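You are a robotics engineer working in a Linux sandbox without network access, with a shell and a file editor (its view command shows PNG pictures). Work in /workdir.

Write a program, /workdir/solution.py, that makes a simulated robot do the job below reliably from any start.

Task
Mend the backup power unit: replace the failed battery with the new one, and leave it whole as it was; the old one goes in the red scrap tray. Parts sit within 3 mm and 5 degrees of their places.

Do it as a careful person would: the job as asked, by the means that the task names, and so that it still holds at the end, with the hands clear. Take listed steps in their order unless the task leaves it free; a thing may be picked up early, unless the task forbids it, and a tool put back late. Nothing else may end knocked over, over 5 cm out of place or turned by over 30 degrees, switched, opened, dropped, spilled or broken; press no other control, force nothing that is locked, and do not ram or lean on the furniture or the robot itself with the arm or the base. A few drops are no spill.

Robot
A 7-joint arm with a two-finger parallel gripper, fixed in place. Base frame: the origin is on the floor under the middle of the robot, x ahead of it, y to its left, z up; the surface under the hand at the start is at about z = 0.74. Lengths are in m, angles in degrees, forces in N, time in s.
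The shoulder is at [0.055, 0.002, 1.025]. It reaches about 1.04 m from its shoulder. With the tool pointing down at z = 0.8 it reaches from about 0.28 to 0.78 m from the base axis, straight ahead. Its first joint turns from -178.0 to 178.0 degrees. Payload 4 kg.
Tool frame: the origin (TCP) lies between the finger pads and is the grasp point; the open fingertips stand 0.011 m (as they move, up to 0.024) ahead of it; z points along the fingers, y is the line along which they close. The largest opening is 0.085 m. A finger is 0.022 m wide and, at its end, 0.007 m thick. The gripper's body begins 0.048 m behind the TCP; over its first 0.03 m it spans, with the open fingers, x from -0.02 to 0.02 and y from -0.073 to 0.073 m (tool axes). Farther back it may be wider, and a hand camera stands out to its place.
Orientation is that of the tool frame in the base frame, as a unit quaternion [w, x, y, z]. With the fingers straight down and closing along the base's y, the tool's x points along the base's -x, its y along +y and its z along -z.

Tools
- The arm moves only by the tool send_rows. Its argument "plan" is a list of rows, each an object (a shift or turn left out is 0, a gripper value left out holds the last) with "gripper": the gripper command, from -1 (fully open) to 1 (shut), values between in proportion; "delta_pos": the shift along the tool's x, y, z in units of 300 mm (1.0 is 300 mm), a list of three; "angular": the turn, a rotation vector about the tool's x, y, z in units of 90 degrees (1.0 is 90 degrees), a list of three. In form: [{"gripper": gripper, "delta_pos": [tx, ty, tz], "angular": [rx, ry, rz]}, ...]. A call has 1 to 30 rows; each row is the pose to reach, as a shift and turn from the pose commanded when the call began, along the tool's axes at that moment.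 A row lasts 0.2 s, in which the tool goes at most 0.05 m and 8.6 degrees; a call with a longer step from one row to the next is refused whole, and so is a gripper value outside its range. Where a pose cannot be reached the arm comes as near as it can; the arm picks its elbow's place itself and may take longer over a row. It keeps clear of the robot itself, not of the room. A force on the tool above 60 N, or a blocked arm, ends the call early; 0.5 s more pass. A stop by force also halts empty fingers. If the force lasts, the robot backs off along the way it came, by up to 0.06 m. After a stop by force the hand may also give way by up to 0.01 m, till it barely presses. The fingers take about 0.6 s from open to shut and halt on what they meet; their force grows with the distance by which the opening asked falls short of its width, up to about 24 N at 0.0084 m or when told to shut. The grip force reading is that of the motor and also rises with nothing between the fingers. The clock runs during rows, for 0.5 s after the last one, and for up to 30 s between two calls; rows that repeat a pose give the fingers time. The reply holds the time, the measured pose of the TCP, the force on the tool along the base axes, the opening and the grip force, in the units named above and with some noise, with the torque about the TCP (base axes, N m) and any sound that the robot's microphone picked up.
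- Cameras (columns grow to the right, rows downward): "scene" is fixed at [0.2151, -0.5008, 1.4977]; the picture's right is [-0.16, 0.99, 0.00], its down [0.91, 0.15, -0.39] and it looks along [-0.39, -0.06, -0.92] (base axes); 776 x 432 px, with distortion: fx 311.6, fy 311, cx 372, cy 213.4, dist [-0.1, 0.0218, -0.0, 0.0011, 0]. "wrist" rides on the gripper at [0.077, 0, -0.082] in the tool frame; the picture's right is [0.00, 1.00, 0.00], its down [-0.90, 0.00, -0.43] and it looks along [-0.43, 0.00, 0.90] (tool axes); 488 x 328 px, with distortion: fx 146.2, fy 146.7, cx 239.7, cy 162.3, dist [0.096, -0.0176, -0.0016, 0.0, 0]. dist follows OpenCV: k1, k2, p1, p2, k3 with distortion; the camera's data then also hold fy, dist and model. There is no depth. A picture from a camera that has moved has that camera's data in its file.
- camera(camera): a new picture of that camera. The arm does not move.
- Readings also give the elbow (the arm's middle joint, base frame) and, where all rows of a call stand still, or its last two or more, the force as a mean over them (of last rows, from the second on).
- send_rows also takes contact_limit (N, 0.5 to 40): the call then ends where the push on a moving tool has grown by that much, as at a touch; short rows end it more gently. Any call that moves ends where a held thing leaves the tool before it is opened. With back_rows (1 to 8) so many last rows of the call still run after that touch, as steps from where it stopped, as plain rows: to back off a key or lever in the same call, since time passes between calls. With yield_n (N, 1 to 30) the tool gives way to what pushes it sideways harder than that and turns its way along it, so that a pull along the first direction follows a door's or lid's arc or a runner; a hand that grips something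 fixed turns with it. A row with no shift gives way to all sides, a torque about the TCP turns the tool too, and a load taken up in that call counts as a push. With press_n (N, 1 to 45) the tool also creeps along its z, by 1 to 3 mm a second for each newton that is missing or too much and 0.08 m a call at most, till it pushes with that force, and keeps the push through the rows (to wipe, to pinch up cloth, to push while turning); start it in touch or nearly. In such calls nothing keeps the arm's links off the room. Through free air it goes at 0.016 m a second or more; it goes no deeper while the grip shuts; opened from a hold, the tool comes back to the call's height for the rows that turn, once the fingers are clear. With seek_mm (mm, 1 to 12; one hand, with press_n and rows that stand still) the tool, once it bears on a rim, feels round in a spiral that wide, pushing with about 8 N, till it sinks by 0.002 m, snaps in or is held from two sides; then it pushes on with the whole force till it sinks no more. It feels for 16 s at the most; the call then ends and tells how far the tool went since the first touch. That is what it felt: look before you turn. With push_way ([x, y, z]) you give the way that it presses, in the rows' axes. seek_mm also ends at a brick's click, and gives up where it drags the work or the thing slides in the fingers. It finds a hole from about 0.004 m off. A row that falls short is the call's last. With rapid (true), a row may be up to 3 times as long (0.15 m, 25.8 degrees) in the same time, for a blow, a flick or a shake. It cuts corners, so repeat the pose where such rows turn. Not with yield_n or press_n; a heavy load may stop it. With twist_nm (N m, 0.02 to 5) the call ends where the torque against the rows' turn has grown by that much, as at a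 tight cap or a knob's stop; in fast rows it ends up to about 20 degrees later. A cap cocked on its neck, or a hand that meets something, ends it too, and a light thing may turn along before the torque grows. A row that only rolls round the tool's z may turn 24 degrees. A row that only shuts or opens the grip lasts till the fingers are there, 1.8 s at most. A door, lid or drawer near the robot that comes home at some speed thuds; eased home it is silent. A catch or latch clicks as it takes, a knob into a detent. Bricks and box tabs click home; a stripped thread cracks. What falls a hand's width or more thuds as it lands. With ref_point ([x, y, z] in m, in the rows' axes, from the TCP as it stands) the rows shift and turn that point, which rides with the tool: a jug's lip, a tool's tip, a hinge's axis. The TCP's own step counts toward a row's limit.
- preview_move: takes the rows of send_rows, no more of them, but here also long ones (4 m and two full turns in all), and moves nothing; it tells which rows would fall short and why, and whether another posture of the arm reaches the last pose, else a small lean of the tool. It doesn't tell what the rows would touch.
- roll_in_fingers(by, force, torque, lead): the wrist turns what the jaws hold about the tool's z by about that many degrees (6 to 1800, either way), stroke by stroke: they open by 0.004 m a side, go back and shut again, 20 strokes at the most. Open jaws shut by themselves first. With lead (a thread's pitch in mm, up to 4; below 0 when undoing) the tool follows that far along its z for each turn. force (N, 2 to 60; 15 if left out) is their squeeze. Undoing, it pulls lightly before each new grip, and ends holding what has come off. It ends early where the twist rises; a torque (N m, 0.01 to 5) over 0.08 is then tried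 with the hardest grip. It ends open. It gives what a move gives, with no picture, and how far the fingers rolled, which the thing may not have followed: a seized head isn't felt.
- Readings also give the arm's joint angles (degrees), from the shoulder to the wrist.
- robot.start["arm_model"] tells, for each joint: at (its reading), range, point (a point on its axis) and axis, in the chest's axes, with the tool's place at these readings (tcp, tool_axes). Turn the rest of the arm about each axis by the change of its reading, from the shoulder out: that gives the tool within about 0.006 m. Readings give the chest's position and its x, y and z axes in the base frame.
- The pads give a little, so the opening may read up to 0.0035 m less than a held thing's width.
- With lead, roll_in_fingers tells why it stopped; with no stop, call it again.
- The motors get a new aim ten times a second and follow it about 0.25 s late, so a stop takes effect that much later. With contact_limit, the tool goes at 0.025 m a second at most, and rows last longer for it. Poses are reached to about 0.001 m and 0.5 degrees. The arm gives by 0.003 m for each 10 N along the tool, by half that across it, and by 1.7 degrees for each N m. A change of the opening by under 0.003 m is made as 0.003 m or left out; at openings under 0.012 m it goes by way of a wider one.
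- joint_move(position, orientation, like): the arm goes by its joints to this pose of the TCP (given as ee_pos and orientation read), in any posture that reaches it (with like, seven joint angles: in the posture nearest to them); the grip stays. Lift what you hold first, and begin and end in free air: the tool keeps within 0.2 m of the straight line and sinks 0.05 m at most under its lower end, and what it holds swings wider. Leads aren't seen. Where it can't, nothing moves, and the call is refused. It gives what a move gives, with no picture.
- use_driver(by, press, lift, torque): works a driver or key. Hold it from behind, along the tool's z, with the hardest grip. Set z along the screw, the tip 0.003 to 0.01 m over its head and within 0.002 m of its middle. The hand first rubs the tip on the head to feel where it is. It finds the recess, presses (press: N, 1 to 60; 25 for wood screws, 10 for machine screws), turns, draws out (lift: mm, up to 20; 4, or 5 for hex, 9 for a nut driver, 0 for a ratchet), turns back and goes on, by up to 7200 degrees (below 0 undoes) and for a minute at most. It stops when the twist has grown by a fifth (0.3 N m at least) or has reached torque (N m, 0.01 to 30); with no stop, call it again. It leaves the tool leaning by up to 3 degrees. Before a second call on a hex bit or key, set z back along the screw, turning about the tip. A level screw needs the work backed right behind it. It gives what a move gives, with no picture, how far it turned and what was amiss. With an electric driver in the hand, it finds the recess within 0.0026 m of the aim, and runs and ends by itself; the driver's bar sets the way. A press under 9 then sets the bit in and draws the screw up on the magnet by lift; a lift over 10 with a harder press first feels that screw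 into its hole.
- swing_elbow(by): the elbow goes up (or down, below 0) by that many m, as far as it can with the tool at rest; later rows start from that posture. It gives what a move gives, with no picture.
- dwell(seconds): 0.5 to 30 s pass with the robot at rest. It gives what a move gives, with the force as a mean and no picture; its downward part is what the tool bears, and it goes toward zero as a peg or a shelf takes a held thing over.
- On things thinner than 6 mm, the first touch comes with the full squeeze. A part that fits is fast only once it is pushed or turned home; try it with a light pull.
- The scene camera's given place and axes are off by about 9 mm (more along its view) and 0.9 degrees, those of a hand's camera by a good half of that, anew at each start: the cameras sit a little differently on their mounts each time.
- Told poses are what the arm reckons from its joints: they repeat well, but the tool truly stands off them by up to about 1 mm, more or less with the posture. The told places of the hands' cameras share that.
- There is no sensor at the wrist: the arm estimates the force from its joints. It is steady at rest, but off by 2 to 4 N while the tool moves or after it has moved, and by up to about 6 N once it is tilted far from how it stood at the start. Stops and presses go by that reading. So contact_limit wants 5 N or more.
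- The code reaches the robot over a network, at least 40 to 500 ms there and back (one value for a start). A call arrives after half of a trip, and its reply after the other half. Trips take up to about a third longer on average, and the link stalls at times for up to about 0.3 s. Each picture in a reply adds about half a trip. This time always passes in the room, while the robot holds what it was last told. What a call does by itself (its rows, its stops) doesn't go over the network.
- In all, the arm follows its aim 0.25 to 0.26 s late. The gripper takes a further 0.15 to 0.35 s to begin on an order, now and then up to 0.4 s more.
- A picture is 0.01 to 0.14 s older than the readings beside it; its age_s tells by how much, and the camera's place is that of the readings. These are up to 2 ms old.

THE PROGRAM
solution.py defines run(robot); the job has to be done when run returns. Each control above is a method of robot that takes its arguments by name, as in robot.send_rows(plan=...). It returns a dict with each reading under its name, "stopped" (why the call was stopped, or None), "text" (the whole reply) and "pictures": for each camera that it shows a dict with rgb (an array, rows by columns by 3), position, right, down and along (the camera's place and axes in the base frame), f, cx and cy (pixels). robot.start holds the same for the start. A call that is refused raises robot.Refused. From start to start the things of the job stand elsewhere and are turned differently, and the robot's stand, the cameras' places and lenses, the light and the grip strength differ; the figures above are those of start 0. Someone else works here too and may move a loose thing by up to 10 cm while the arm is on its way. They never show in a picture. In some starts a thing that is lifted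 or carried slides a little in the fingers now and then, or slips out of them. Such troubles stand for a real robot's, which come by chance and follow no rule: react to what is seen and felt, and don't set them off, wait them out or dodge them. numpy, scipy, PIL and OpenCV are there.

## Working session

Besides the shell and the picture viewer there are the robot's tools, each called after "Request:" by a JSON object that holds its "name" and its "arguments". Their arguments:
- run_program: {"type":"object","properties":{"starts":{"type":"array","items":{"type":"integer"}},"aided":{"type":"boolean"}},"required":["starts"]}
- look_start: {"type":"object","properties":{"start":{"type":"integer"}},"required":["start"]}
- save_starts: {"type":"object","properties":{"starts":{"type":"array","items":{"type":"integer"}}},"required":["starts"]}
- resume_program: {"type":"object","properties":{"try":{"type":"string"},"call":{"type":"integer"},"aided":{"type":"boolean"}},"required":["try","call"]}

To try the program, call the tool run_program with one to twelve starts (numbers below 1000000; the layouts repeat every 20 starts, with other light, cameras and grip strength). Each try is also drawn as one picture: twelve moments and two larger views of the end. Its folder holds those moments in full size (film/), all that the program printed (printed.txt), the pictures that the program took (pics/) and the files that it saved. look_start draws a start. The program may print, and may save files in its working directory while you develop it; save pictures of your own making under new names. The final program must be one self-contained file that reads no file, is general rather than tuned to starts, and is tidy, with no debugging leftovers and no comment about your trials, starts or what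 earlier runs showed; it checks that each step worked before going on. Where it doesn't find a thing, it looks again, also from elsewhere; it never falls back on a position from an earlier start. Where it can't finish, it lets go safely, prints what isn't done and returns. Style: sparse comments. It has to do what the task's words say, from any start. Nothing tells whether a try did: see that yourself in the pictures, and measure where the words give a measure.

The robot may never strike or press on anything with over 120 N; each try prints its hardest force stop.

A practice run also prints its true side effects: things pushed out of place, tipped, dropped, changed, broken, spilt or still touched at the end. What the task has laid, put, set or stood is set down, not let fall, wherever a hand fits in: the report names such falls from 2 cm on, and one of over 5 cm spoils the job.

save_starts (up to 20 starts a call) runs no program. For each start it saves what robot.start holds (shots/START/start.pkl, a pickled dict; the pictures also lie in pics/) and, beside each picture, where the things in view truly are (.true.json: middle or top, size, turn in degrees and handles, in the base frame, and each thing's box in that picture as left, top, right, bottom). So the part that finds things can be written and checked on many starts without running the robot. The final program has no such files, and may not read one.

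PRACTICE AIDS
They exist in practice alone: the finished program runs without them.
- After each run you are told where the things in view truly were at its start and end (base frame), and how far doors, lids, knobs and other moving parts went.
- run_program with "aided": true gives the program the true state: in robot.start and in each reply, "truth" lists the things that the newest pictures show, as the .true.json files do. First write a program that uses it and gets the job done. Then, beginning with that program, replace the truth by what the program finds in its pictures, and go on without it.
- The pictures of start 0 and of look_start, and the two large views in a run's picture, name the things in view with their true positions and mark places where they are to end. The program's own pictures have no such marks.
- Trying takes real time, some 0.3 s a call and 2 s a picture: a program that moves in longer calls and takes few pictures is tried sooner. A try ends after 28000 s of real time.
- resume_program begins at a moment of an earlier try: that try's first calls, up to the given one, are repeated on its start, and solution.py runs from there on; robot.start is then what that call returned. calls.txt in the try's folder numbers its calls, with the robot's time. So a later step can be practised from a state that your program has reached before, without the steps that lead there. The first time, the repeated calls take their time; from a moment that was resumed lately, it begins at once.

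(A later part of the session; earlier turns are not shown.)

```bash
cd /workdir/dev; ls; cat p1_head.py
```

```text
bench.py
bench2.py
cal1.npy
cases.py
chk.py
dig.sh
dig2.sh
dv.py
harness.py
hunt0.py
lib0.py
mk.sh
mkB.sh
mkC.sh
mont.py
old4.py
p1_head.py
p1_head.v1
p1_head.v2
p1_head.v3
p1_head.v4
p1_head.v5
p1_head.v6
p2_vision.py
p2_vision.v1
p2_vision.v3
p2_vision.v4
p2_vision.v5
p2_vision.v6
p3_arm.py
p3_arm.v2
p3_arm.v3
p3_arm.v4
p4_job.py
p4_job.v1
p4_job.v2
p4_job.v3
p4_job.v4
p4_job.v5
p4_job.v6
scenA.py
scenB.py
scenC.py
scenD.py
sol.py
sol.v3
sol.v4
stats.sh
t1.py
t10.py
t11.py
t12.py
t13.py
t14.py
t15.py
t16.py
t17.py
t18.py
t19.py
t2.py
t20.py
t21.py
t22.py
t23.py
t24.py
t25.py
t26.py
t27.py
t28.py
t29.py
t3.py
t30.py
t31.py
t32.py
t33.py
t34.py
t35.py
t36.py
t37.py
t4.py
t5.py
t6.py
t7.py
t8.py
t9.py
v0.py
vis.py
"""Replace the failed battery of the backup power unit.

Cover off, link plug out, failed battery into the scrap tray, new battery in, plug and cover back.
Things are found by colour and measured by fitting their edges in the wrist camera's pictures.
Poses are 4 x 4 matrices in the base frame; lengths are in m, angles in degrees.
"""
import collections
import copy
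import functools
import itertools

import cv2
import numpy as np
from scipy.ndimage import gaussian_filter1d, map_coordinates
from scipy.spatial.transform import Rotation

MAT_Z = 0.746
MAT_RGB = np.array([122.0, 157.0, 135.0])
MAX_GAP = 0.085


class Trouble(Exception):
    """A step did not work; it may be tried again."""


class Lost(Trouble):
    """The held part has left the fingers."""


class GiveUp(Exception):
    """The job can't go on."""


# ---------------------------------------------------------------- poses

def pose(p=(0, 0, 0), yaw=0.0, pitch=0.0, roll=0.0):
    T = np.eye(4)
    T[:3, :3] = Rotation.from_euler('ZYX', [yaw, pitch, roll], degrees=True).as_matrix()
    T[:3, 3] = p
    return T


def twist(d):
    T = np.eye(4)
    T[:3, :3] = cv2.Rodrigues(np.array(d[3:6], float))[0]
    T[:3, 3] = d[:3]
    return T


def inv(T):
    return np.linalg.inv(T)


def apply(T, points):
    return np.asarray(points) @ T[:3, :3].T + T[:3, 3]


def shifted(T, dx=0.0, dy=0.0, dz=0.0):
    T = T.copy()
    T[:3, 3] += (dx, dy, dz)
    return T


def at_height(T, z):
    return shifted(T, dz=z - T[2, 3])


def wrap(angle):
    return (angle + 180) % 360 - 180


def yaw_of(T):
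    return np.degrees(np.arctan2(T[1, 0] + T[0, 1] * -np.sign(T[2, 2]), T[0, 0] + T[1, 1] * np.sign(T[2, 2])))


def tilt_of(T):
    return np.degrees(np.arccos(np.clip(T[2, 2], -1, 1)))


def level(T):
    return pose(T[:3, 3], np.degrees(np.arctan2(T[1, 0], T[0, 0])))


def squared(T):
    """T, turned in place until its steepest axis stands plumb."""
    k = np.argmax(abs(T[2, :3]))
    T = T.copy()
    T[:3, :3] = Rotation.align_vectors([(0, 0, np.sign(T[2, k]))], [T[:3, k]])[0].as_matrix() @ T[:3, :3]
    return T


def apart(A, B):
    """Distance and angle between two poses."""
    turn = Rotation.from_matrix(A[:3, :3].T @ B[:3, :3]).magnitude()
    return np.linalg.norm(A[:3, 3] - B[:3, 3]), np.degrees(turn)


def near(A, B, distance, angle):
    return bool(np.all(np.less(apart(A, B), (distance, angle))))


def tool_down(p, yaw, lean=0.0):
    return pose(p, yaw) @ pose(roll=180) @ pose(pitch=lean)


def corners(centre, half):
    return np.array(centre) + np.array(list(itertools.product((-1, 1), repeat=3))) * half


# ---------------------------------------------------------------- models of the things

# Colour mixes that are higher inside an outline than outside it.
BRIGHT = np.array([0.4, 0.2, 0.4])
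GREEN = np.array([0.2, 0.8, 0.0])
WARM = np.array([0.7, 0.0, -0.7])
RED = np.array([0.8, -0.8, 0.0])
BLUE = np.array([-1.0, 0.0, 1.0])
SLATE = np.array([-0.25, -1.0, 1.2])
CASE = np.array([0.3, -1.1, 0.3])


def edge(middle, along, length, face, side, mix, weight, flat, fillet=0.0):
    """Sample rows: point, direction, the two face normals, colour mix, weight, flatness, fillet."""
    s = np.linspace(-length, length, int(np.clip(length / 0.0006, 2, 4) + np.clip(length / 0.003 - 4, 0, 10)))
    rest = np.r_[along, face, side, mix, weight, flat, fillet]
    return np.c_[np.array(middle) + s[:, None] * along, np.tile(rest, (len(s), 1))]


def outline(centre, half, mix, weight=1.0, margin=0.003, axes=np.eye(3)):
    """The edges of a flat rectangle that faces along the last of some axes."""
    return np.vstack([edge(centre + axes[k] * sign * half[k], axes[1 - k], half[1 - k] - margin,
                           axes[2], axes[k] * sign, mix, weight, 1) for k in (0, 1) for sign in (1, -1)])


def silhouette(centre, half, mix, weight=1.0, margin=0.004, fillet=0.0):
    """The edges of a box; each counts only where it bounds the box in the picture."""
    axes, rows = np.eye(3), []
    for k, a, b in itertools.product(range(3), (-1, 1), (-1, 1)):
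        i, j = (k + 1) % 3, (k + 2) % 3
        if half[k] > margin:
            middle = centre + axes[i] * a * (half[i] - fillet) + axes[j] * b * (half[j] - fillet)
            rows.append(edge(middle, axes[k], half[k] - margin, axes[i] * a, axes[j] * b, mix, weight, 0, fillet))
    return np.vstack(rows)


def skin(centre, half, count):
    """Points spread over a box, and their normals, each as long as its share of the surface."""
    step, rows = np.sqrt(8 * half @ np.roll(half, 1) / count), []
    for k, sign in itertools.product(range(3), (-1, 1)):
        cells = [[sign] if i == k else (np.arange(n) + 0.5) * 2 / n - 1 for i, n in enumerate(np.ceil(2 * half / step))]
        points = centre + half * list(itertools.product(*cells))
        rows += [(point, np.eye(3)[k] * sign * 4 * half.prod() / half[k] / len(points)) for point in points]
    return np.swapaxes(rows, 0, 1)


class Model:
    """A thing in its own frame (z up): solid boxes, each a middle and half sizes, and the edges that pictures show.

    The `tipped` edges are looked for only where it does not stand upright. `patches` are what is seen from above at
    the height `top`, each as (colour, weight, x, y, half x, half y); later ones cover earlier ones.
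    """

    def __init__(self, name, boxes, edges, tipped=(), patches=(), top=0.0, symmetric=False):
        self.name, self.boxes, self.patches, self.top, self.symmetric = name, np.array(boxes), patches, top, symmetric
        self.edges, self.all_edges = np.vstack(edges), np.vstack([*edges, *tipped])
        self.points = np.vstack([corners(*box) for box in boxes])

    def distance(self, T, points):
        """The least distance of some points from the thing at T; below zero inside it."""
        d = abs(apply(inv(T), points)[:, None] - self.boxes[:, 0]) - self.boxes[:, 1]
        return np.min(np.linalg.norm(np.maximum(d, 0), axis=-1) + np.minimum(d.max(-1), 0))

    def contains(self, T, points):
        """Which points lie well inside the thing at T."""
        points = apply(inv(T), points)
        return np.any([np.all(abs(points - middle) < half - 0.001, axis=-1) for middle, half in self.boxes], axis=0)

    def met(self, eye, rays):
        """After how many of their lengths some rays from an eye meet the thing, if ever; in its frame."""
        a, b = ((self.boxes[:, 0] + s * self.boxes[:, 1] - eye) / (rays[:, None] + 1e-12) for s in (-1, 1))
        enter = np.minimum(a, b).max(-1)
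        return np.where((enter > 0) & (enter < np.maximum(a, b).min(-1)), enter, np.inf).min(1)

    def lowest(self, T):
        return apply(T, self.points)[:, 2].min()

    def resting(self, T, z=MAT_Z):
        return shifted(T, dz=z - self.lowest(T))


class Part(Model):
    """A thing that is handled. Its first box is its body, of one `colour` except inside the boxes of its `marks`.

    Upright, it is taken across its `handle` along y, with `slack` more opening and the fingertips at `tip_z`. In the
    unit it sits at `home`, meets its seat `entry` above that, and snaps in if it has a `catch`.
    `rests` are its ways to lie: pitch, roll, the quarter turns that set it upright, and the axis of the first one.
    """

    def __init__(self, name, colour, handle, slack, tip_z, home, entry, catch, marks=(), rests=(), **model):
        super().__init__(name, **model)
        self.slack, self.tip_z, self.home, self.entry, self.catch = slack, tip_z, home, entry, catch
        self.rests = [(0, 0, 0, None), *rests]
        self.handle = np.array(handle)
        self.frame = silhouette(*self.boxes[0], BRIGHT, margin=0)[:, :3]
        self.skin, self.normals = skin(*self.boxes[0], 220 if marks else 120)
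        self.colours, self.paint = [colour], np.zeros(len(self.skin), int)
        for colour, centre, half in marks:
            self.paint[np.all(abs(self.skin - centre) < half, axis=1)] = len(self.colours)
            self.colours.append(colour)

    def fits_in(self, hand, gap):
        """Whether it clears a hand at a pose in its frame, and stays out of the knuckles' way as they close."""
        x, _, z = apply(inv(hand), self.frame).T
        return z[abs(x) < 0.024].min(initial=0) > -0.029 and self.distance(inv(hand), hand_points(round(gap, 3))) > 0.0015


def battery(name, label_mix, label, terminals):
    body, top = ((0, 0, 0), (0.0485, 0.0215, 0.026)), 0.026
    edges = [outline((-0.015, 0, top), (0.029, 0.016), label_mix)]
    edges += [outline((0.032, y, top), (0.007, 0.006), mix, 0.6) for y, mix in terminals]
    marks = [(label, (-0.015, 0, top), (0.029, 0.016, 0.001)), (label, (0, 0.0215, -0.002), (0.042, 0.001, 0.017)),
             ('pink', (0.032, 0.012, top), (0.007, 0.007, 0.001)), ('blue', (0.032, -0.012, top), (0.007, 0.007, 0.001))]
    patches = [('case', 1, 0, 0, 0.0485, 0.0215), ('pale' if label == 'green' else label, 1.5, -0.015, 0, 0.029, 0.016),
               ('pink', 0.7, 0.032, 0.012, 0.007, 0.006), ('blue', 0.7, 0.032, -0.012, 0.007, 0.006)]
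    return Part(name, 'case', slack=0.010, tip_z=0.005, home=pose((-0.0003, 0, 0.032)), entry=0.022, catch=False,
                marks=marks, rests=[(90, 0, 1, 1), (-90, 0, 1, 1), (0, 180, 2, 1), (0, 90, 2, 2), (0, -90, 2, 2)],
                handle=body, boxes=[body], edges=edges, tipped=[silhouette(*body, CASE, 0.6, margin=0.006),
                outline((0, 0.0215, -0.002), (0.042, 0.017), label_mix, axes=np.eye(3)[[0, 2, 1]])],
                patches=patches, top=top)


def power_unit(closed):
    """The unit's frame lies on the mat under the middle of the battery bay, with x toward the outlets."""
    boxes = [((-0.066, 0, RIM / 2), (0.003, 0.056, RIM / 2)), ((0.1046, 0, RIM / 2), (0.0416, 0.056, RIM / 2)),
             ((0, 0, 0.003), (0.063, 0.048, 0.003))]
    case = silhouette((0.0386, 0, RIM / 2), (0.1075, 0.056, RIM / 2), BRIGHT, margin=0.01)
    case = case[case[:, 2] > RIM - 1e-4]
    edges = [case[case[:, 0] > 0.072] if closed else case]
    patches = [('green', 0.5, 0.0386, 0, 0.15, 0.1), ('white', 1, 0.0386, 0, 0.1075, 0.056)]
    for s in (-1, 1):
        boxes += [((0, s * 0.052, RIM / 2), (0.063, 0.004, RIM / 2)),
                  ((0, s * 0.035, 0.014), (0.063, 0.0125, 0.014)), ((s * 0.056, 0, 0.014), (0.007, 0.048, 0.014)),
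                  ((0.0313, s * 0.0315, 0.029), (0.008, 0.007, 0.029))]
        edges.append(outline((0.1053, s * 0.025, RIM + 0.0005), (0.024, 0.017), -BRIGHT, margin=0.005))
        patches.append(('dark', 0.5, 0.1053, s * 0.025, 0.024, 0.017))
    if closed:
        edges.append(silhouette((0, 0, RIM + 0.0015), (0.067, 0.052, 0.0015), SLATE - 0.3 * BRIGHT, margin=0.007))
        patches.append(('slate', 1, 0, 0, 0.067, 0.052))
    else:
        edges.append(outline((0, 0, RIM), (0.063, 0.048), -BRIGHT, 0.5, margin=0.006))
        patches.append((None, 0, 0, 0, 0.063, 0.048))
    return Model('power unit', boxes, edges, patches=patches, top=RIM)


RIM = 0.076
UNIT, UNIT_CLOSED = power_unit(False), power_unit(True)
TRAY = Model('scrap tray',
             boxes=[((0, 0, 0.002), (0.075, 0.055, 0.002))]
             + [((0, s * 0.052, 0.012), (0.075, 0.003, 0.012)) for s in (-1, 1)]
             + [((s * 0.072, 0, 0.012), (0.003, 0.055, 0.012)) for s in (-1, 1)],
             edges=[silhouette((0, 0, 0.012), (0.075, 0.055, 0.012), RED, margin=0.012, fillet=0.002)],
             patches=[('not red', 0.7, 0, 0, 0.09, 0.07), ('red', 1, 0, 0, 0.075, 0.055)], top=0.022, symmetric=True)
PLATE, LIP, HANDLE = (((0, 0, -0.0065), (0.067, 0.052, 0.0015)), ((0, 0, -0.011), (0.062, 0.047, 0.003)),
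                      ((0, 0, 0.0045), (0.032, 0.008, 0.0095)))
COVER = Part('cover', 'slate', slack=0.020, tip_z=-0.003, home=pose((0, 0, 0.084)), entry=0.006, catch=True,
             handle=HANDLE, boxes=[PLATE, LIP, HANDLE],
             edges=[silhouette(*PLATE, SLATE, margin=0.007)], tipped=[silhouette(*HANDLE, SLATE)], symmetric=True)
BAR = ((0, 0, 0.00425), (0.0368, 0.011, 0.00725))
LEGS = [((s * 0.0313, 0, -0.00725), (0.004, 0.006, 0.00425)) for s in (-1, 1)]
PLUG = Part('link plug', 'yellow', slack=0.012, tip_z=-0.001, home=pose((0.0313, 0, 0.0615), yaw=-90), entry=0.0085,
            catch=True, rests=[(0, 90, 1, 0), (0, -90, 1, 0), (0, 180, 2, 0)], handle=BAR, boxes=[BAR, *LEGS],
            edges=[silhouette(*BAR, WARM, margin=0.003, fillet=0.0016)]
            + [silhouette(*leg, WARM, margin=0.002, fillet=0.0005) for leg in LEGS], symmetric=True)
OLD = battery('failed battery', WARM, 'warm', [(-0.012, BLUE)])
NEW = battery('new battery', GREEN, 'green', [(0.012, RED), (-0.012, BLUE)])


def tip_ahead(gap):
    """How far the fingertips stand ahead of the TCP."""
    return np.sqrt(0.0575 ** 2 - (gap / 2 - 0.0057) ** 2) - 0.033


def hand_pieces(gap):
    """Convex pieces of the gripper in the tool frame."""
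    g, t = gap / 2, tip_ahead(gap)
    profiles = [(0.011, [(g, t), (g + 0.0075, t), (g + 0.009, t - 0.0375), (g, t - 0.0375)]),
                (0.013, [(g + 0.001, t - 0.0375), (g + 0.0115, t - 0.007), (g + 0.014, t - 0.034), (g, t - 0.05)]),
                (0.013, [(g + 0.01, t - 0.035), (g + 0.02, t - 0.041), (g + 0.032, t - 0.047), (g + 0.032, t - 0.057),
                         (g + 0.001, t - 0.05)]),
                (0.0195, [(g + 0.001, t - 0.042), (g + 0.012, t - 0.039), (g + 0.014, t - 0.047), (0.02, -0.08),
                          (0.007, -0.078)]),
                (0.012, [(g + 0.02, t - 0.05), (g + 0.032, t - 0.05), (0.068, -0.07), (0.068, -0.092), (0.03, -0.09)]),
                (0.02, [(0, -0.05), (0.015, -0.05), (0.03, -0.062), (0.04, -0.09), (0, -0.09)]),
                (0.037, [(0, -0.076), (0.022, -0.08), (0.03, -0.1), (0, -0.1)])]
    return [np.array([(a * half, s * y, z) for y, z in points for a in (-1, 1)])
            for half, points in profiles for s in (-1, 1)]


@functools.lru_cache
def hand_points(gap):
    """Points on the gripper, its camera and the wrist, for clearances."""
    points = [corners((0.075, 0, -0.092), (0.025, half, 0.02)) for half in (0.013, 0.04)]
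    points += [apply(pose((0, 0, -back), yaw), [(0.052, 0, 0)]) for back in np.arange(0.11, 0.37, 0.03) for yaw in range(0, 360, 45)]
    for piece in hand_pieces(gap):
        ring = piece.reshape(-1, 2, 3)
        for s in (0, 1 / 3, 2 / 3):
            between = ring + s * (np.roll(ring, 1, axis=0) - ring)
            points += [between[:, 0], between[:, 1], between.mean(1)]
    return np.vstack(points)
```

```bash
cd /workdir/dev; cat p2_vision.py
```

```text
# ---------------------------------------------------------------- pictures

MOUNT = pose((0.077, 0, -0.082), pitch=-25.5) @ pose(yaw=90)


def ramp(x, low, high):
    return np.clip((x - low) / (high - low), 0, 1)


def colour_map(rgb, name):
    """How well each pixel, balanced on the mat, fits a named colour (0 to 1)."""
    if name.startswith('not '):
        return 1 - colour_map(rgb, name[4:])
    r, g, b = np.moveaxis(np.log(rgb + 10), -1, 0)
    light = rgb.mean(-1)
    neutral = ramp(np.hypot(r - g, b - g), 0.22, 0.14)
    warm = ramp(np.minimum(r, g) - b, 0.15, 0.35) * ramp(r - g, -0.22, -0.1)
    return {'green': lambda: ramp(g - r, 0.1, 0.18) * ramp(g - b, 0.05, 0.11) * ramp(light, 35, 60),
            'warm': lambda: warm,
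            'yellow': lambda: warm * ramp(r - g, 0.33, 0.19),
            'red': lambda: ramp(r - g, 0.25, 0.55) * ramp(g - b, 0.6, 0.4),
            'pink': lambda: ramp(r - g, 0.1, 0.3) * ramp(g - b, 0.25, 0.1),
            'blue': lambda: ramp(b - r, 0.1, 0.28) * ramp(b - g, 0.07, 0.17),
            'slate': lambda: ramp(b - r, 0.08, 0.15) * ramp(b - g, 0.02, 0.06) * ramp(light, 35, 55),
            'white': lambda: neutral * ramp(light, 110, 150),
            'pale': lambda: ramp(g - np.maximum(r, b), -0.08, -0.04) * ramp(abs(r - b), 0.35, 0.25) * ramp(light, 60, 100),
            'dark': lambda: ramp(light, 115, 80),
            'case': lambda: np.maximum(neutral * ramp(light, 180, 140), ramp(light, 70, 50))}[name]()


class Lens:
    """What is learnt about the wrist camera: the error of its mount, and how far bright edges spread (px)."""

    def __init__(self):
        self.error, self.spread = np.zeros(6), 0.7


class Shot:
    """A picture with its geometry, the tool's pose, and how far each pixel sees before something known is in the way."""

    def __init__(self, picture, lens=None, gap=MAX_GAP):
        self.lens = lens
        self.f = np.array([picture['f'], picture.get('fy', picture['f'])])
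        self.c = np.array([picture['cx'], picture['cy']])
        self.dist = np.array(picture.get('dist', np.zeros(5)), float)
        u, _, vt = np.linalg.svd(np.array([picture['right'], picture['down'], picture['along']]).T)
        self.told = pose(picture['position'])
        self.told[:3, :3] = u @ vt
        self.tool = self.told @ inv(MOUNT)
        raw = np.asarray(picture['rgb'], np.float32)
        smooth = cv2.blur(raw, (3, 3))
        mat = smooth[colour_map(smooth, 'green') > 0.9]
        self.rgb = raw * (MAT_RGB / np.median(mat, axis=0) if len(mat) > 500 else np.ones(3)).astype(np.float32)
        self.depth = np.full(raw.shape[:2], np.inf, np.float32)
        if lens:
            for piece in hand_pieces(gap):
                self.hide(apply(self.tool, piece))

    @property
    def camera(self):
        return self.tool @ twist(self.lens.error) @ MOUNT if self.lens else self.told

    def project(self, points):
        camera = self.camera
        q = (points - camera[:3, 3]) @ camera[:3, :3]
        xy = q[..., :2] / np.maximum(q[..., 2:], 1e-3)
        radius = np.linalg.norm(xy, axis=-1, keepdims=True)
        beyond = np.maximum(radius / 2.0, 1)
        x, y = np.moveaxis(xy / beyond, -1, 0)
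        k1, k2, p1, p2, k3 = self.dist
        r2 = x * x + y * y
        radial = 1 + r2 * (k1 + r2 * (k2 + r2 * k3))
        bent = np.stack([x * radial + 2 * p1 * x * y + p2 * (r2 + 2 * x * x),
                         y * radial + p1 * (r2 + 2 * y * y) + 2 * p2 * x * y], -1)
        return bent * np.minimum(beyond, 20) * self.f + self.c

    def hide(self, points):
        """Leave out the part of the picture that a convex body covers."""
        hull = cv2.convexHull(np.round(self.project(points)).astype(np.int32))
        cv2.fillConvexPoly(self.depth, hull, 0)
        cv2.polylines(self.depth, [hull], True, 0, 5)

    def among(self, things):
        """A copy in which some things, given with their poses, hide what lies behind them."""
        shot, (h, w) = copy.copy(self), self.depth.shape
        pixels = np.mgrid[1:w:3, 1:h:3].T
        rays = cv2.undistortPoints((pixels.reshape(-1, 1, 2) - self.c) / self.f, np.eye(3), self.dist)[:, 0]
        rays = np.c_[rays, np.ones(len(rays))] / np.hypot(np.hypot(*rays.T), 1)[:, None]
        for model, T in things.items():
            camera = inv(T) @ self.camera
            depth = model.met(camera[:3, 3], rays @ camera[:3, :3].T).reshape(pixels.shape[:2])
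            shot.depth = np.minimum(shot.depth, cv2.resize(depth, (w, h), interpolation=cv2.INTER_NEAREST))
        return shot

    def sees(self, points, border=2):
        """Which points are in view, and the rows and columns of their pixels."""
        pixels = np.round(self.project(points)[..., ::-1]).astype(int)
        inside = np.clip(pixels, border, np.subtract(self.depth.shape, border + 1))
        index = inside[..., 0], inside[..., 1]
        distance = np.linalg.norm(points - self.camera[:3, 3], axis=-1)
        return np.all(inside == pixels, axis=-1) & (distance < self.depth[index] + 0.005), index

    def from_above(self, frame, half, step):
        """The picture redrawn on the frame's xy plane: colours, where they are valid, and the grid's points."""
        x, y = np.meshgrid(np.arange(-half[0], half[0], step), np.arange(-half[1], half[1], step))
        points = apply(frame, np.stack([x, y, np.zeros_like(x)], -1))
        pixels = self.project(points).astype(np.float32)
        return cv2.remap(self.rgb, pixels[..., 0], pixels[..., 1], cv2.INTER_LINEAR), self.sees(points)[0], points


def search(shot, model, frame, half):
    """The best few matches of a model's patches, upright at the frame's height: scores (0 to 1) and poses."""
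    size = max(np.hypot(abs(p[2]) + p[4], abs(p[3]) + p[5]) for p in model.patches)
    step = 0.004 if size > 0.08 else 0.0025
    rgb, valid, points = shot.from_above(shifted(frame, dz=model.top), np.add(half, size), step)
    maps = {p[0]: np.where(valid, colour_map(rgb, p[0]), 0.25).astype(np.float32) for p in model.patches if p[0]}
    n = int(size / step)
    x, y = np.meshgrid(*[np.arange(-n, n + 1) * step] * 2)
    matches = []
    for yaw in (range(-90, 90, 5) if model.symmetric else range(0, 360, 5)):
        c, s = np.cos(np.radians(yaw)), np.sin(np.radians(yaw))
        owner = np.full(x.shape, -1)
        for i, (_, _, px, py, hx, hy) in enumerate(model.patches):
            owner[(abs(c * x + s * y - px) <= hx) & (abs(c * y - s * x - py) <= hy)] = i
        score = 0
        for i, (colour, weight, *_) in enumerate(model.patches):
            if colour:
                kernel = ((owner == i) / (owner == i).sum()).astype(np.float32)
                mean = cv2.matchTemplate(maps[colour], kernel, cv2.TM_CCORR)
                score = score + weight * np.log(np.maximum(mean, 0) + 0.05)
        row, col = np.unravel_index(np.argmax(score), score.shape)
        matches.append((np.exp(score[row, col] / sum(p[1] for p in model.patches)) - 0.05,
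                        pose(points[row + n, col + n] - (0, 0, model.top), yaw_of(frame) + yaw)))
    best = []
    for score, T in sorted(matches, key=lambda match: -match[0]):
        if score > 0.45 and len(best) < 6 and not any(near(T, other, 0.015, 18) for _, other in best):
            best.append((score, T))
    return best


class Edges:
    """Where a shot shows the edges of a model, looked for within a radius (px) of where a pose puts them."""

    def __init__(self, shot, model, T, radius):
        edges, eye = model.edges if T[2, 2] > 0.9 else model.all_edges, apply(inv(T), shot.camera[:3, 3])
        ray = eye - edges[:, :3]
        ray /= np.linalg.norm(ray, axis=1, keepdims=True)
        face, side = np.sum(ray * edges[:, 6:9], 1), np.sum(ray * edges[:, 9:12], 1)
        flat = edges[:, 16] > 0
        keep = np.where(flat, face > 0.3, face * side < 0)
        facing_up = np.where(face > 0, edges[:, 6:9] @ T[2, :3], edges[:, 9:12] @ T[2, :3]) > 0.5
        edges, ray, flat, facing_up = edges[keep], ray[keep], flat[keep], facing_up[keep]
        edges[~facing_up, 15] *= 0.3  # side faces lie in shade
        out = np.cross(edges[:, 3:6], ray)
        out /= np.linalg.norm(out, axis=1, keepdims=True) + 1e-9
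        out *= np.sign(np.sum(out * (edges[:, 9:12] + ~flat[:, None] * edges[:, 6:9]), 1))[:, None]
        points = edges[:, :3] + out * edges[:, 17:]
        at = shot.project(apply(T, points))
        along = shot.project(apply(T, points + 1e-4 * edges[:, 3:6])) - at
        along /= np.linalg.norm(along, axis=1, keepdims=True) + 1e-12
        normal = along[:, ::-1] * (1, -1)
        normal *= np.sign(np.sum(normal * (shot.project(apply(T, points + 1e-4 * out)) - at), 1))[:, None]
        seen, index = shot.sees(apply(T, points), 5)
        seen &= flat | np.isinf(model.met(eye, points + 0.0015 * out - eye))
        either = np.isfinite(shot.depth[index]) & np.all(edges[:, 12:15] == CASE, axis=1)  # things may be darker still
        edges, points, at, along, normal, either = (a[seen] for a in (edges, points, at, along, normal, either))

        offsets = np.arange(-radius - 2.5, radius + 2.6, 0.5)
        grid = (at[:, None, None] + offsets[:, None, None] * normal[:, None, None]
                + np.array([-1.0, 0, 1])[:, None] * along[:, None, None])
        colours = np.stack([map_coordinates(shot.rgb[..., k], [grid[..., 1], grid[..., 0]], order=1, mode='nearest')
                            for k in range(3)], -1).mean(2)
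        fall = -2 * gaussian_filter1d(np.sum(colours * edges[:, None, 12:15], -1), 1.5, order=1, mode='nearest')
        fall[either] = abs(fall[either])
        rows = np.arange(len(at))
        k = 5 + np.argmax((fall * np.exp(-0.5 * (offsets / (radius + 1)) ** 2))[:, 5:-5], axis=1)
        for _ in range(2):
            k = np.clip(k + np.argmax([fall[rows, k - 1], fall[rows, k], fall[rows, k + 1]], 0) - 1, 5, len(offsets) - 6)
        before, peak, after = fall[rows, k - 1], fall[rows, k], fall[rows, k + 1]
        found = (peak > 4) & (peak >= before) & (peak >= after)
        offset = offsets[k] + 0.25 * (before - after) / np.minimum(before - 2 * peak + after, -1e-6)
        inner, outer = colours[rows, k - 5].mean(-1), colours[rows, k + 5].mean(-1)

        self.shot, self.count, self.worth = shot, edges[:, 15].sum(), edges[found, 15]
        self.points, self.normal = points[found], normal[found]
        self.pixels = (at + offset[:, None] * normal)[found]
        self.contrast = ((inner - outer) / (inner + outer + 1))[found]
        self.weight = (edges[:, 15] * ramp(peak, 0, 12))[found]

    def misses(self, T):
        gap = np.sum((self.shot.project(apply(T, self.points)) - self.pixels) * self.normal, 1)
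        return gap + self.shot.lens.spread * self.contrast


def solve(residuals, x, sigma, scale):
    """Robust Gauss-Newton steps on x, held to zero by a prior of width sigma; also gives x's deviations."""
    for _ in range(4):
        r, weight = residuals(x)
        J = np.stack([(residuals(x + 1e-5 * e)[0] - r) / 1e-5 for e in np.eye(len(x))], 1)
        w = weight / (1 + (r / scale) ** 2) / max(scale, 0.6) ** 2
        H = J.T @ (J * w[:, None]) + np.diag(sigma ** -2)
        x = x - np.linalg.solve(H, J.T @ (w * r) + x / sigma ** 2)
    return x, np.sqrt(np.diag(np.linalg.inv(H)))


def freedom(shift, turn):
    return np.r_[np.maximum(shift, 1e-6), np.radians(np.maximum(turn, 1e-4))]


FLAT = freedom((0.02, 0.02, 0), (0, 0, 15))
FREE = freedom((0.02, 0.02, 0.02), (20, 20, 15))
IN_JAWS = freedom((0.01, 0.0007, 0.01), (0.7, 15, 0.7))
UNMOVED = freedom((0.001, 0.0007, 0.0002), (0.2, 0.2, 0.5))
MOUNT_ERROR = freedom((0.005, 0.005, 0.005), (0.6, 0.6, 0.6))


class Fit:
    """A pose refined on the edges in some shots; `good` is the share of the visible edge points that agree.

    It is free by `sigma` along and about level axes, or those of `axes`.
    """

    def __init__(self, shots, model, start, sigma, radii=(8, 5, 3, 2, 1.5), axes=None, calibrate=False):
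        lens, frame = shots[0].lens, level(start)
        if axes is not None:
            frame[:3, :3] = axes[:3, :3]
        rest, x = inv(frame) @ start, np.zeros(6)
        if calibrate:
            x, sigma = np.r_[x, lens.error, lens.spread], np.r_[sigma, MOUNT_ERROR, 1.0]

        def residuals(x):
            if calibrate:
                lens.error, lens.spread = x[6:12], x[12]
            T = frame @ twist(x) @ rest
            return np.concatenate([e.misses(T) for e in found]), np.concatenate([e.weight for e in found])

        for radius in radii:
            found = [Edges(shot, model, frame @ twist(x) @ rest, radius) for shot in shots]
            x, self.deviation = solve(residuals, x, sigma, radius / 4)
        self.pose = frame @ twist(x) @ rest
        self.hits = np.concatenate([e.worth for e in found]) @ (abs(residuals(x)[0]) < 0.9)
        self.good = self.hits / max(sum(e.count for e in found), 15)

    def holds(self, share):
        return self.good >= share and max(self.deviation[:2]) < 0.0025


class Hunt:
    """Looks for a part, lying in any way, in shots from several sides: first by its colours, then by its edges."""

    # How much a colour tells against the room, the bare mat, and a known thing.
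    GAIN = {'case': (0.05, 1, 0.05), 'green': (0, 0, 1)}

    def __init__(self, shots, part, things):
        self.shots, self.part, self.things, self.evidence = [shot.among(things) for shot in shots], part, things, []
        self.random = np.random.default_rng(0)
        gain = np.array([self.GAIN.get(colour, (0.4, 1, 1)) for colour in part.colours]).T
        for shot in self.shots:
            ground = np.zeros(shot.depth.shape, np.uint8)
            mat = cv2.findNonZero(cv2.erode((colour_map(cv2.blur(shot.rgb, (5, 5)), 'green') > 0.5).astype(np.uint8), np.ones((15, 15))))
            if mat is not None:
                cv2.fillConvexPoly(ground, cv2.convexHull(mat), 1)
            ground[np.isfinite(shot.depth)] = 2
            match = np.stack([colour_map(shot.rgb, colour) for colour in part.colours], -1)
            self.evidence.append((match * gain[ground] - 0.6 * (1 - match)).astype(np.float32))

    def score(self, poses):
        """The evidence that the part would cover at each of some poses, summed over the shots' pixels."""
        turn = np.swapaxes(poses[:, :3, :3], 1, 2)
        points, normals = self.part.skin @ turn + poses[:, None, :3, 3], self.part.normals @ turn
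        total = -2e4 * np.maximum(MAT_Z - 0.003 - points[..., 2].min(1), 0)
        total -= 60 * sum(model.contains(T, points[:, ::3]).sum(1) for model, T in self.things.items())
        for shot, evidence in zip(self.shots, self.evidence):
            seen, index = shot.sees(points)
            rays = shot.camera[:3, 3] - points
            area = np.maximum(np.sum(rays * normals, -1), 0) / np.linalg.norm(rays, axis=-1) ** 3 * shot.f.prod()
            total += np.sum(area * seen * evidence[(*index, self.part.paint)], 1)
        return total

    def clouds(self, place, half):
        """The few clouds of points round a place that have the part's colours from most sides."""
        cells = np.mgrid[-half:half:0.008, -half:half:0.008, 0.008:0.13:0.008].reshape(3, -1).T + (*place[:2], MAT_Z)
        votes = 0
        for shot, evidence in zip(self.shots, self.evidence):
            seen, index = shot.sees(cells)
            votes = votes + seen * cv2.blur(evidence[..., :2].max(-1), (7, 7))[index]
        cells = cells[np.argsort(-votes)[:np.sum(votes > 0.3 * votes.max())]]
        for _ in range(4):
            if len(cells):
                close = np.linalg.norm(cells - cells[0], axis=1) < 0.075
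                yield cells[close][:400]
                cells = cells[~close]

    def improve(self, poses, steps, tilting=1):
        """Scores and poses, best first, after random tries round each of some poses in ever smaller steps."""
        for step in steps:
            tries = np.repeat(poses, 16, axis=0)
            moves = self.random.normal(0, step, (len(tries), 6)) * (1, 1, 1, 33 * tilting, 33 * tilting, 33)
            moves[::16] = 0
            tries[:, :3, :3] = Rotation.from_rotvec(moves[:, 3:]).as_matrix() @ tries[:, :3, :3]
            tries[:, :3, 3] += moves[:, :3]
            scores = self.score(tries).reshape(-1, 16)
            poses = tries[16 * np.arange(len(poses)) + scores.argmax(1)]
        return sorted(zip(scores.max(1), poses), key=lambda guess: -guess[0])

    def guesses(self, cloud, tilting):
        """The two best distinct poses in a cloud, upright or free to tilt, with their scores."""
        poses = np.tile(np.eye(4), (3000 if tilting else 1000, 1, 1))
        poses[:, :3, :3] = Rotation.from_quat(self.random.normal(0, (tilting, tilting, 1, 1), (len(poses), 4))).as_matrix()
        poses[:, :3, 3] = self.random.normal(self.random.choice(cloud, len(poses)), 0.005)
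        poses = poses[np.argsort(-self.score(poses))[:len(poses) // 75]]
        best, *others = self.improve(poses, (0.007, 0.006, 0.004, 0.003, 0.0025, 0.002, 0.0015, 0.001), tilting)
        return [best] + [(score, T) for score, T in others
                         if apart(T, best[1])[0] > 0.02 or abs(T[:3, 0] @ best[1][:3, 0]) < 0.9][:1]

    def rolled(self, guess):
        """Scores and poses of a guess turned over in all ways."""
        body = pose(self.part.boxes[0, 0])
        poses = [guess @ body @ pose(yaw=yaw, roll=roll) @ inv(body)
                 for yaw in ((0,) if self.part.symmetric else (0, 180)) for roll in range(0, 360, 45)]
        return self.improve(np.array(poses), (0.004, 0.003, 0.003, 0.002, 0.0015, 0.001))

    def best(self, place, half, likely):
        """The fit round a place that best agrees in edges and colours, or None; some likely poses are tried too."""
        clouds = list(self.clouds(place, half))
        upright, tilted = ([guess for cloud in clouds for guess in self.guesses(cloud, tilting)] for tilting in (0, 1))
        enough = max([50] + [0.25 * score for score, _ in tilted])
        starts = [*likely, *(T for score, T in upright if score > enough)]
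        starts += [T for score, guess in tilted if score > enough for kept, T in self.rolled(guess) if kept > 0.6 * score]
        options = []
        for start in starts:
            fit = Fit(self.shots, self.part, start, FREE)
            flat = self.part.resting(squared(fit.pose))
            options += [(0, fit), (0.1, Fit(self.shots, self.part, flat, FLAT))] if near(fit.pose, flat, 0.012, 25) else [(0, fit)]
        options = [(bonus + fit.good + 0.04 * fit.pose[2, 2], fit) for bonus, fit in options if fit.holds(0.5) and fit.hits > 25]
        if options:
            merits, fits = zip(*options)
            scores, hits = self.score(np.array([fit.pose for fit in fits])), np.array([fit.hits for fit in fits])
            best = np.argmax(merits + scores / max(*scores, enough) + 0.2 * hits / hits.max())
            return fits[best] if scores[best] > enough else None
```

```bash
cd /workdir/dev; cat p3_arm.py
```

```text
# ---------------------------------------------------------------- the arm

UPPER_ARM, FOREARM, WRIST_BACK, ARM_LENGTH = 0.421, 0.314, 0.31, 0.715
PLAY = freedom((0.0012, 0.0012, 0.0012), (0.8, 0.8, 0.8))


class Arm:
    """Moves the tool, keeping track of its measured pose and its commanded one, and watches over what it holds."""

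    def __init__(self, robot):
        self.robot, self.width = robot, None
        start = robot.start
        joints = np.array(start['arm_model']['point']) + start['chest position']
        self.shoulder = np.r_[joints[0, :2], joints[1, 2]]
        self.offset = Shot(start['pictures']['wrist']).tool[:3, 3] - start['ee_pos']
        self.note(start)
        self.aim = self.tool

    def note(self, reply):
        self.reply, self.gap = reply, reply['finger_gap']
        self.tool = pose(reply['ee_pos'] + self.offset)
        self.tool[:3, :3] = Rotation.from_quat(np.roll(reply['orientation'], -1)).as_matrix()

    def heard(self, sound):
        return sound in str(self.reply.get('heard'))

    def send(self, plan, end=None, **options):
        """Run rows that end at a pose; tells whether they ran to their end."""
        self.note(self.robot.send_rows(plan=plan, **options))
        stopped = self.reply['stopped']
        if end is not None:
            # The joints follow with some play: small misses are averaged, large ones are taken as real.
            miss = np.r_[self.tool[:3, 3] - end[:3, 3], Rotation.from_matrix(self.tool[:3, :3] @ end[:3, :3].T).as_rotvec()]
            miss = np.where(abs(miss) < PLAY, 0.25 * miss, miss)
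            self.aim = shifted(end, *miss[:3])
            self.aim[:3, :3] = twist(miss)[:3, :3] @ end[:3, :3]
        if self.width and ('left the tool' in str(stopped) or not self.grips(self.width)):
            self.width = None
            raise Lost('it left the fingers')
        return not stopped

    def grips(self, width):
        return abs(self.gap - width + 0.001) < 0.004 and self.reply['grasp_force'] > 3

    def azimuth(self, T):
        return np.degrees(np.arctan2(T[1, 3] - self.shoulder[1], T[0, 3] - self.shoulder[0]))

    def radius(self, T):
        return np.linalg.norm(T[:2, 3] - self.shoulder[:2])

    def wrist_angles(self, T):
        """Where the last three joints stand with the tool at T and the elbow up."""
        wrist = T @ pose((0, 0, -WRIST_BACK))
        d = np.clip(np.linalg.norm(wrist[:3, 3] - self.shoulder), 0.15, ARM_LENGTH)
        slope = (np.arctan2(self.radius(wrist), wrist[2, 3] - self.shoulder[2])
                 + np.arccos((FOREARM ** 2 + d ** 2 - UPPER_ARM ** 2) / (2 * FOREARM * d)))
        forearm = pose(yaw=self.azimuth(wrist), pitch=np.degrees(slope))
        return Rotation.from_matrix((inv(forearm) @ T @ pose(yaw=180))[:3, :3]).as_euler('ZYZ', degrees=True)

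    def strain(self, T):
        """By how many degrees the wrist's joints leave their easy ranges."""
        return np.maximum(abs(self.wrist_angles(T) - (0, 66, 0)) - (80, 46, 150), 0).sum()

    def overreach(self, T):
        wrist = T @ pose((0, 0, -WRIST_BACK))
        return max(np.linalg.norm(wrist[:3, 3] - self.shoulder) - ARM_LENGTH, 0.26 - self.radius(wrist))

    def within_reach(self, T):
        """T, drawn along its radius to where the arm gets there."""
        for _ in range(40):
            if self.overreach(T) > 0:
                way = (T[:2, 3] - self.shoulder[:2]) / self.radius(T)
                T = shifted(T, *(way * (0.01 if self.radius(T) < 0.35 else -0.01)))
        return T

    def path(self, goal, step):
        """Poses on an arc round the shoulder, turning the way that keeps the last joint in its range."""
        start = self.aim
        swing = wrap(self.azimuth(goal) - self.azimuth(start))
        turn = wrap(yaw_of(goal) - yaw_of(start))
        roll = self.reply['joint angles'][6] + turn - swing
        if abs(roll) > 175:
            turn -= 360 * np.sign(roll)
        lean = Rotation.from_matrix((inv(start) @ pose(yaw=-turn) @ goal)[:3, :3]).as_rotvec()
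        first, last = (np.array([self.azimuth(start) + s, self.radius(T), T[2, 3]]) for s, T in ((0, start), (swing, goal)))
        length = np.linalg.norm((last - first) * (np.radians(max(first[1], last[1])), 1, 1))
        n = int(max(length / step, np.hypot(turn, np.degrees(np.linalg.norm(lean))) / 7.5)) + 1
        for s in np.arange(1, n + 1) / n:
            azimuth, radius, z = first + s * (last - first)
            T = pose(yaw=s * turn) @ start @ twist(np.r_[0, 0, 0, s * lean])
            T[:3, 3] = apply(pose((*self.shoulder[:2], z), azimuth), (radius, 0, 0))
            yield T

    def move(self, goal, step=0.04, gap=None, **options):
        """Go to a pose; tells whether the move ran to its end."""
        poses = list(self.path(goal, step))
        for i in range(0, len(poses), 22):
            plan = []
            for T in poses[i:i + 22]:
                D = inv(self.aim) @ T
                plan.append({'delta_pos': (D[:3, 3] / 0.3).tolist(),
                             'angular': (Rotation.from_matrix(D[:3, :3]).as_rotvec(degrees=True) / 90).tolist()})
                if gap is not None:
                    plan[-1]['gripper'] = 1 - 2 * gap / MAX_GAP
            if not (self.send(plan + plan[-1:], T, **options) and near(self.aim, T, 0.02, 5)):
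                return False
        return True

    def go(self, goal, step=0.04, gap=None):
        """Go to a pose through free air."""
        for _ in range(2):
            self.move(goal, step, gap)
            if near(self.tool, goal, 0.008, 3):
                return
        raise Trouble('the arm did not get to its place')

    def settle(self, goal):
        for _ in range(2):
            if not near(self.aim, goal, 0.0004, 0.3):
                self.move(goal, 0.02)

    def push(self, z):
        """Aim at a height that lies under what the tool bears on, then take the load off; tells if a catch snapped."""
        aim = at_height(self.aim, z)
        done = self.move(aim, 0.003)
        snapped = self.heard('snap')
        if done:
            self.aim = aim
            self.move(at_height(aim, self.tool[2, 3]), 0.005)
        return snapped

    def feel_in(self, force):
        """Press down and feel round for the seat; tells if a catch snapped."""
        self.send([{}] * 5, press_n=force, seek_mm=4)
        self.aim = self.tool
        return self.heard('snap')

    def open(self, gap):
        self.width = None
        self.send([{'gripper': 1 - 2 * gap / MAX_GAP}])

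    def close_on(self, width):
        self.send([{'gripper': 1.0}])
        if not self.grips(width):
            self.send([{'gripper': 1.0}] * 2)
        if self.grips(width):
            self.width = width
        return self.width is not None

    def square_up(self):
        """Bring the arm to its plain posture, elbow up and camera outward, about where it stands."""
        goal = self.within_reach(tool_down(self.tool[:3, 3], self.azimuth(self.tool)))
        if abs(self.reply['joint angles'][2]) > 40:
            try:
                self.note(self.robot.joint_move(position=goal[:3, 3].tolist(),
                                                orientation=np.roll(Rotation.from_matrix(goal[:3, :3]).as_quat(), 1).tolist(),
                                                like=[self.azimuth(goal), 15, 0, 85, 0, 80, 0]))
                self.aim = self.tool
            except self.robot.Refused:
                pass
```

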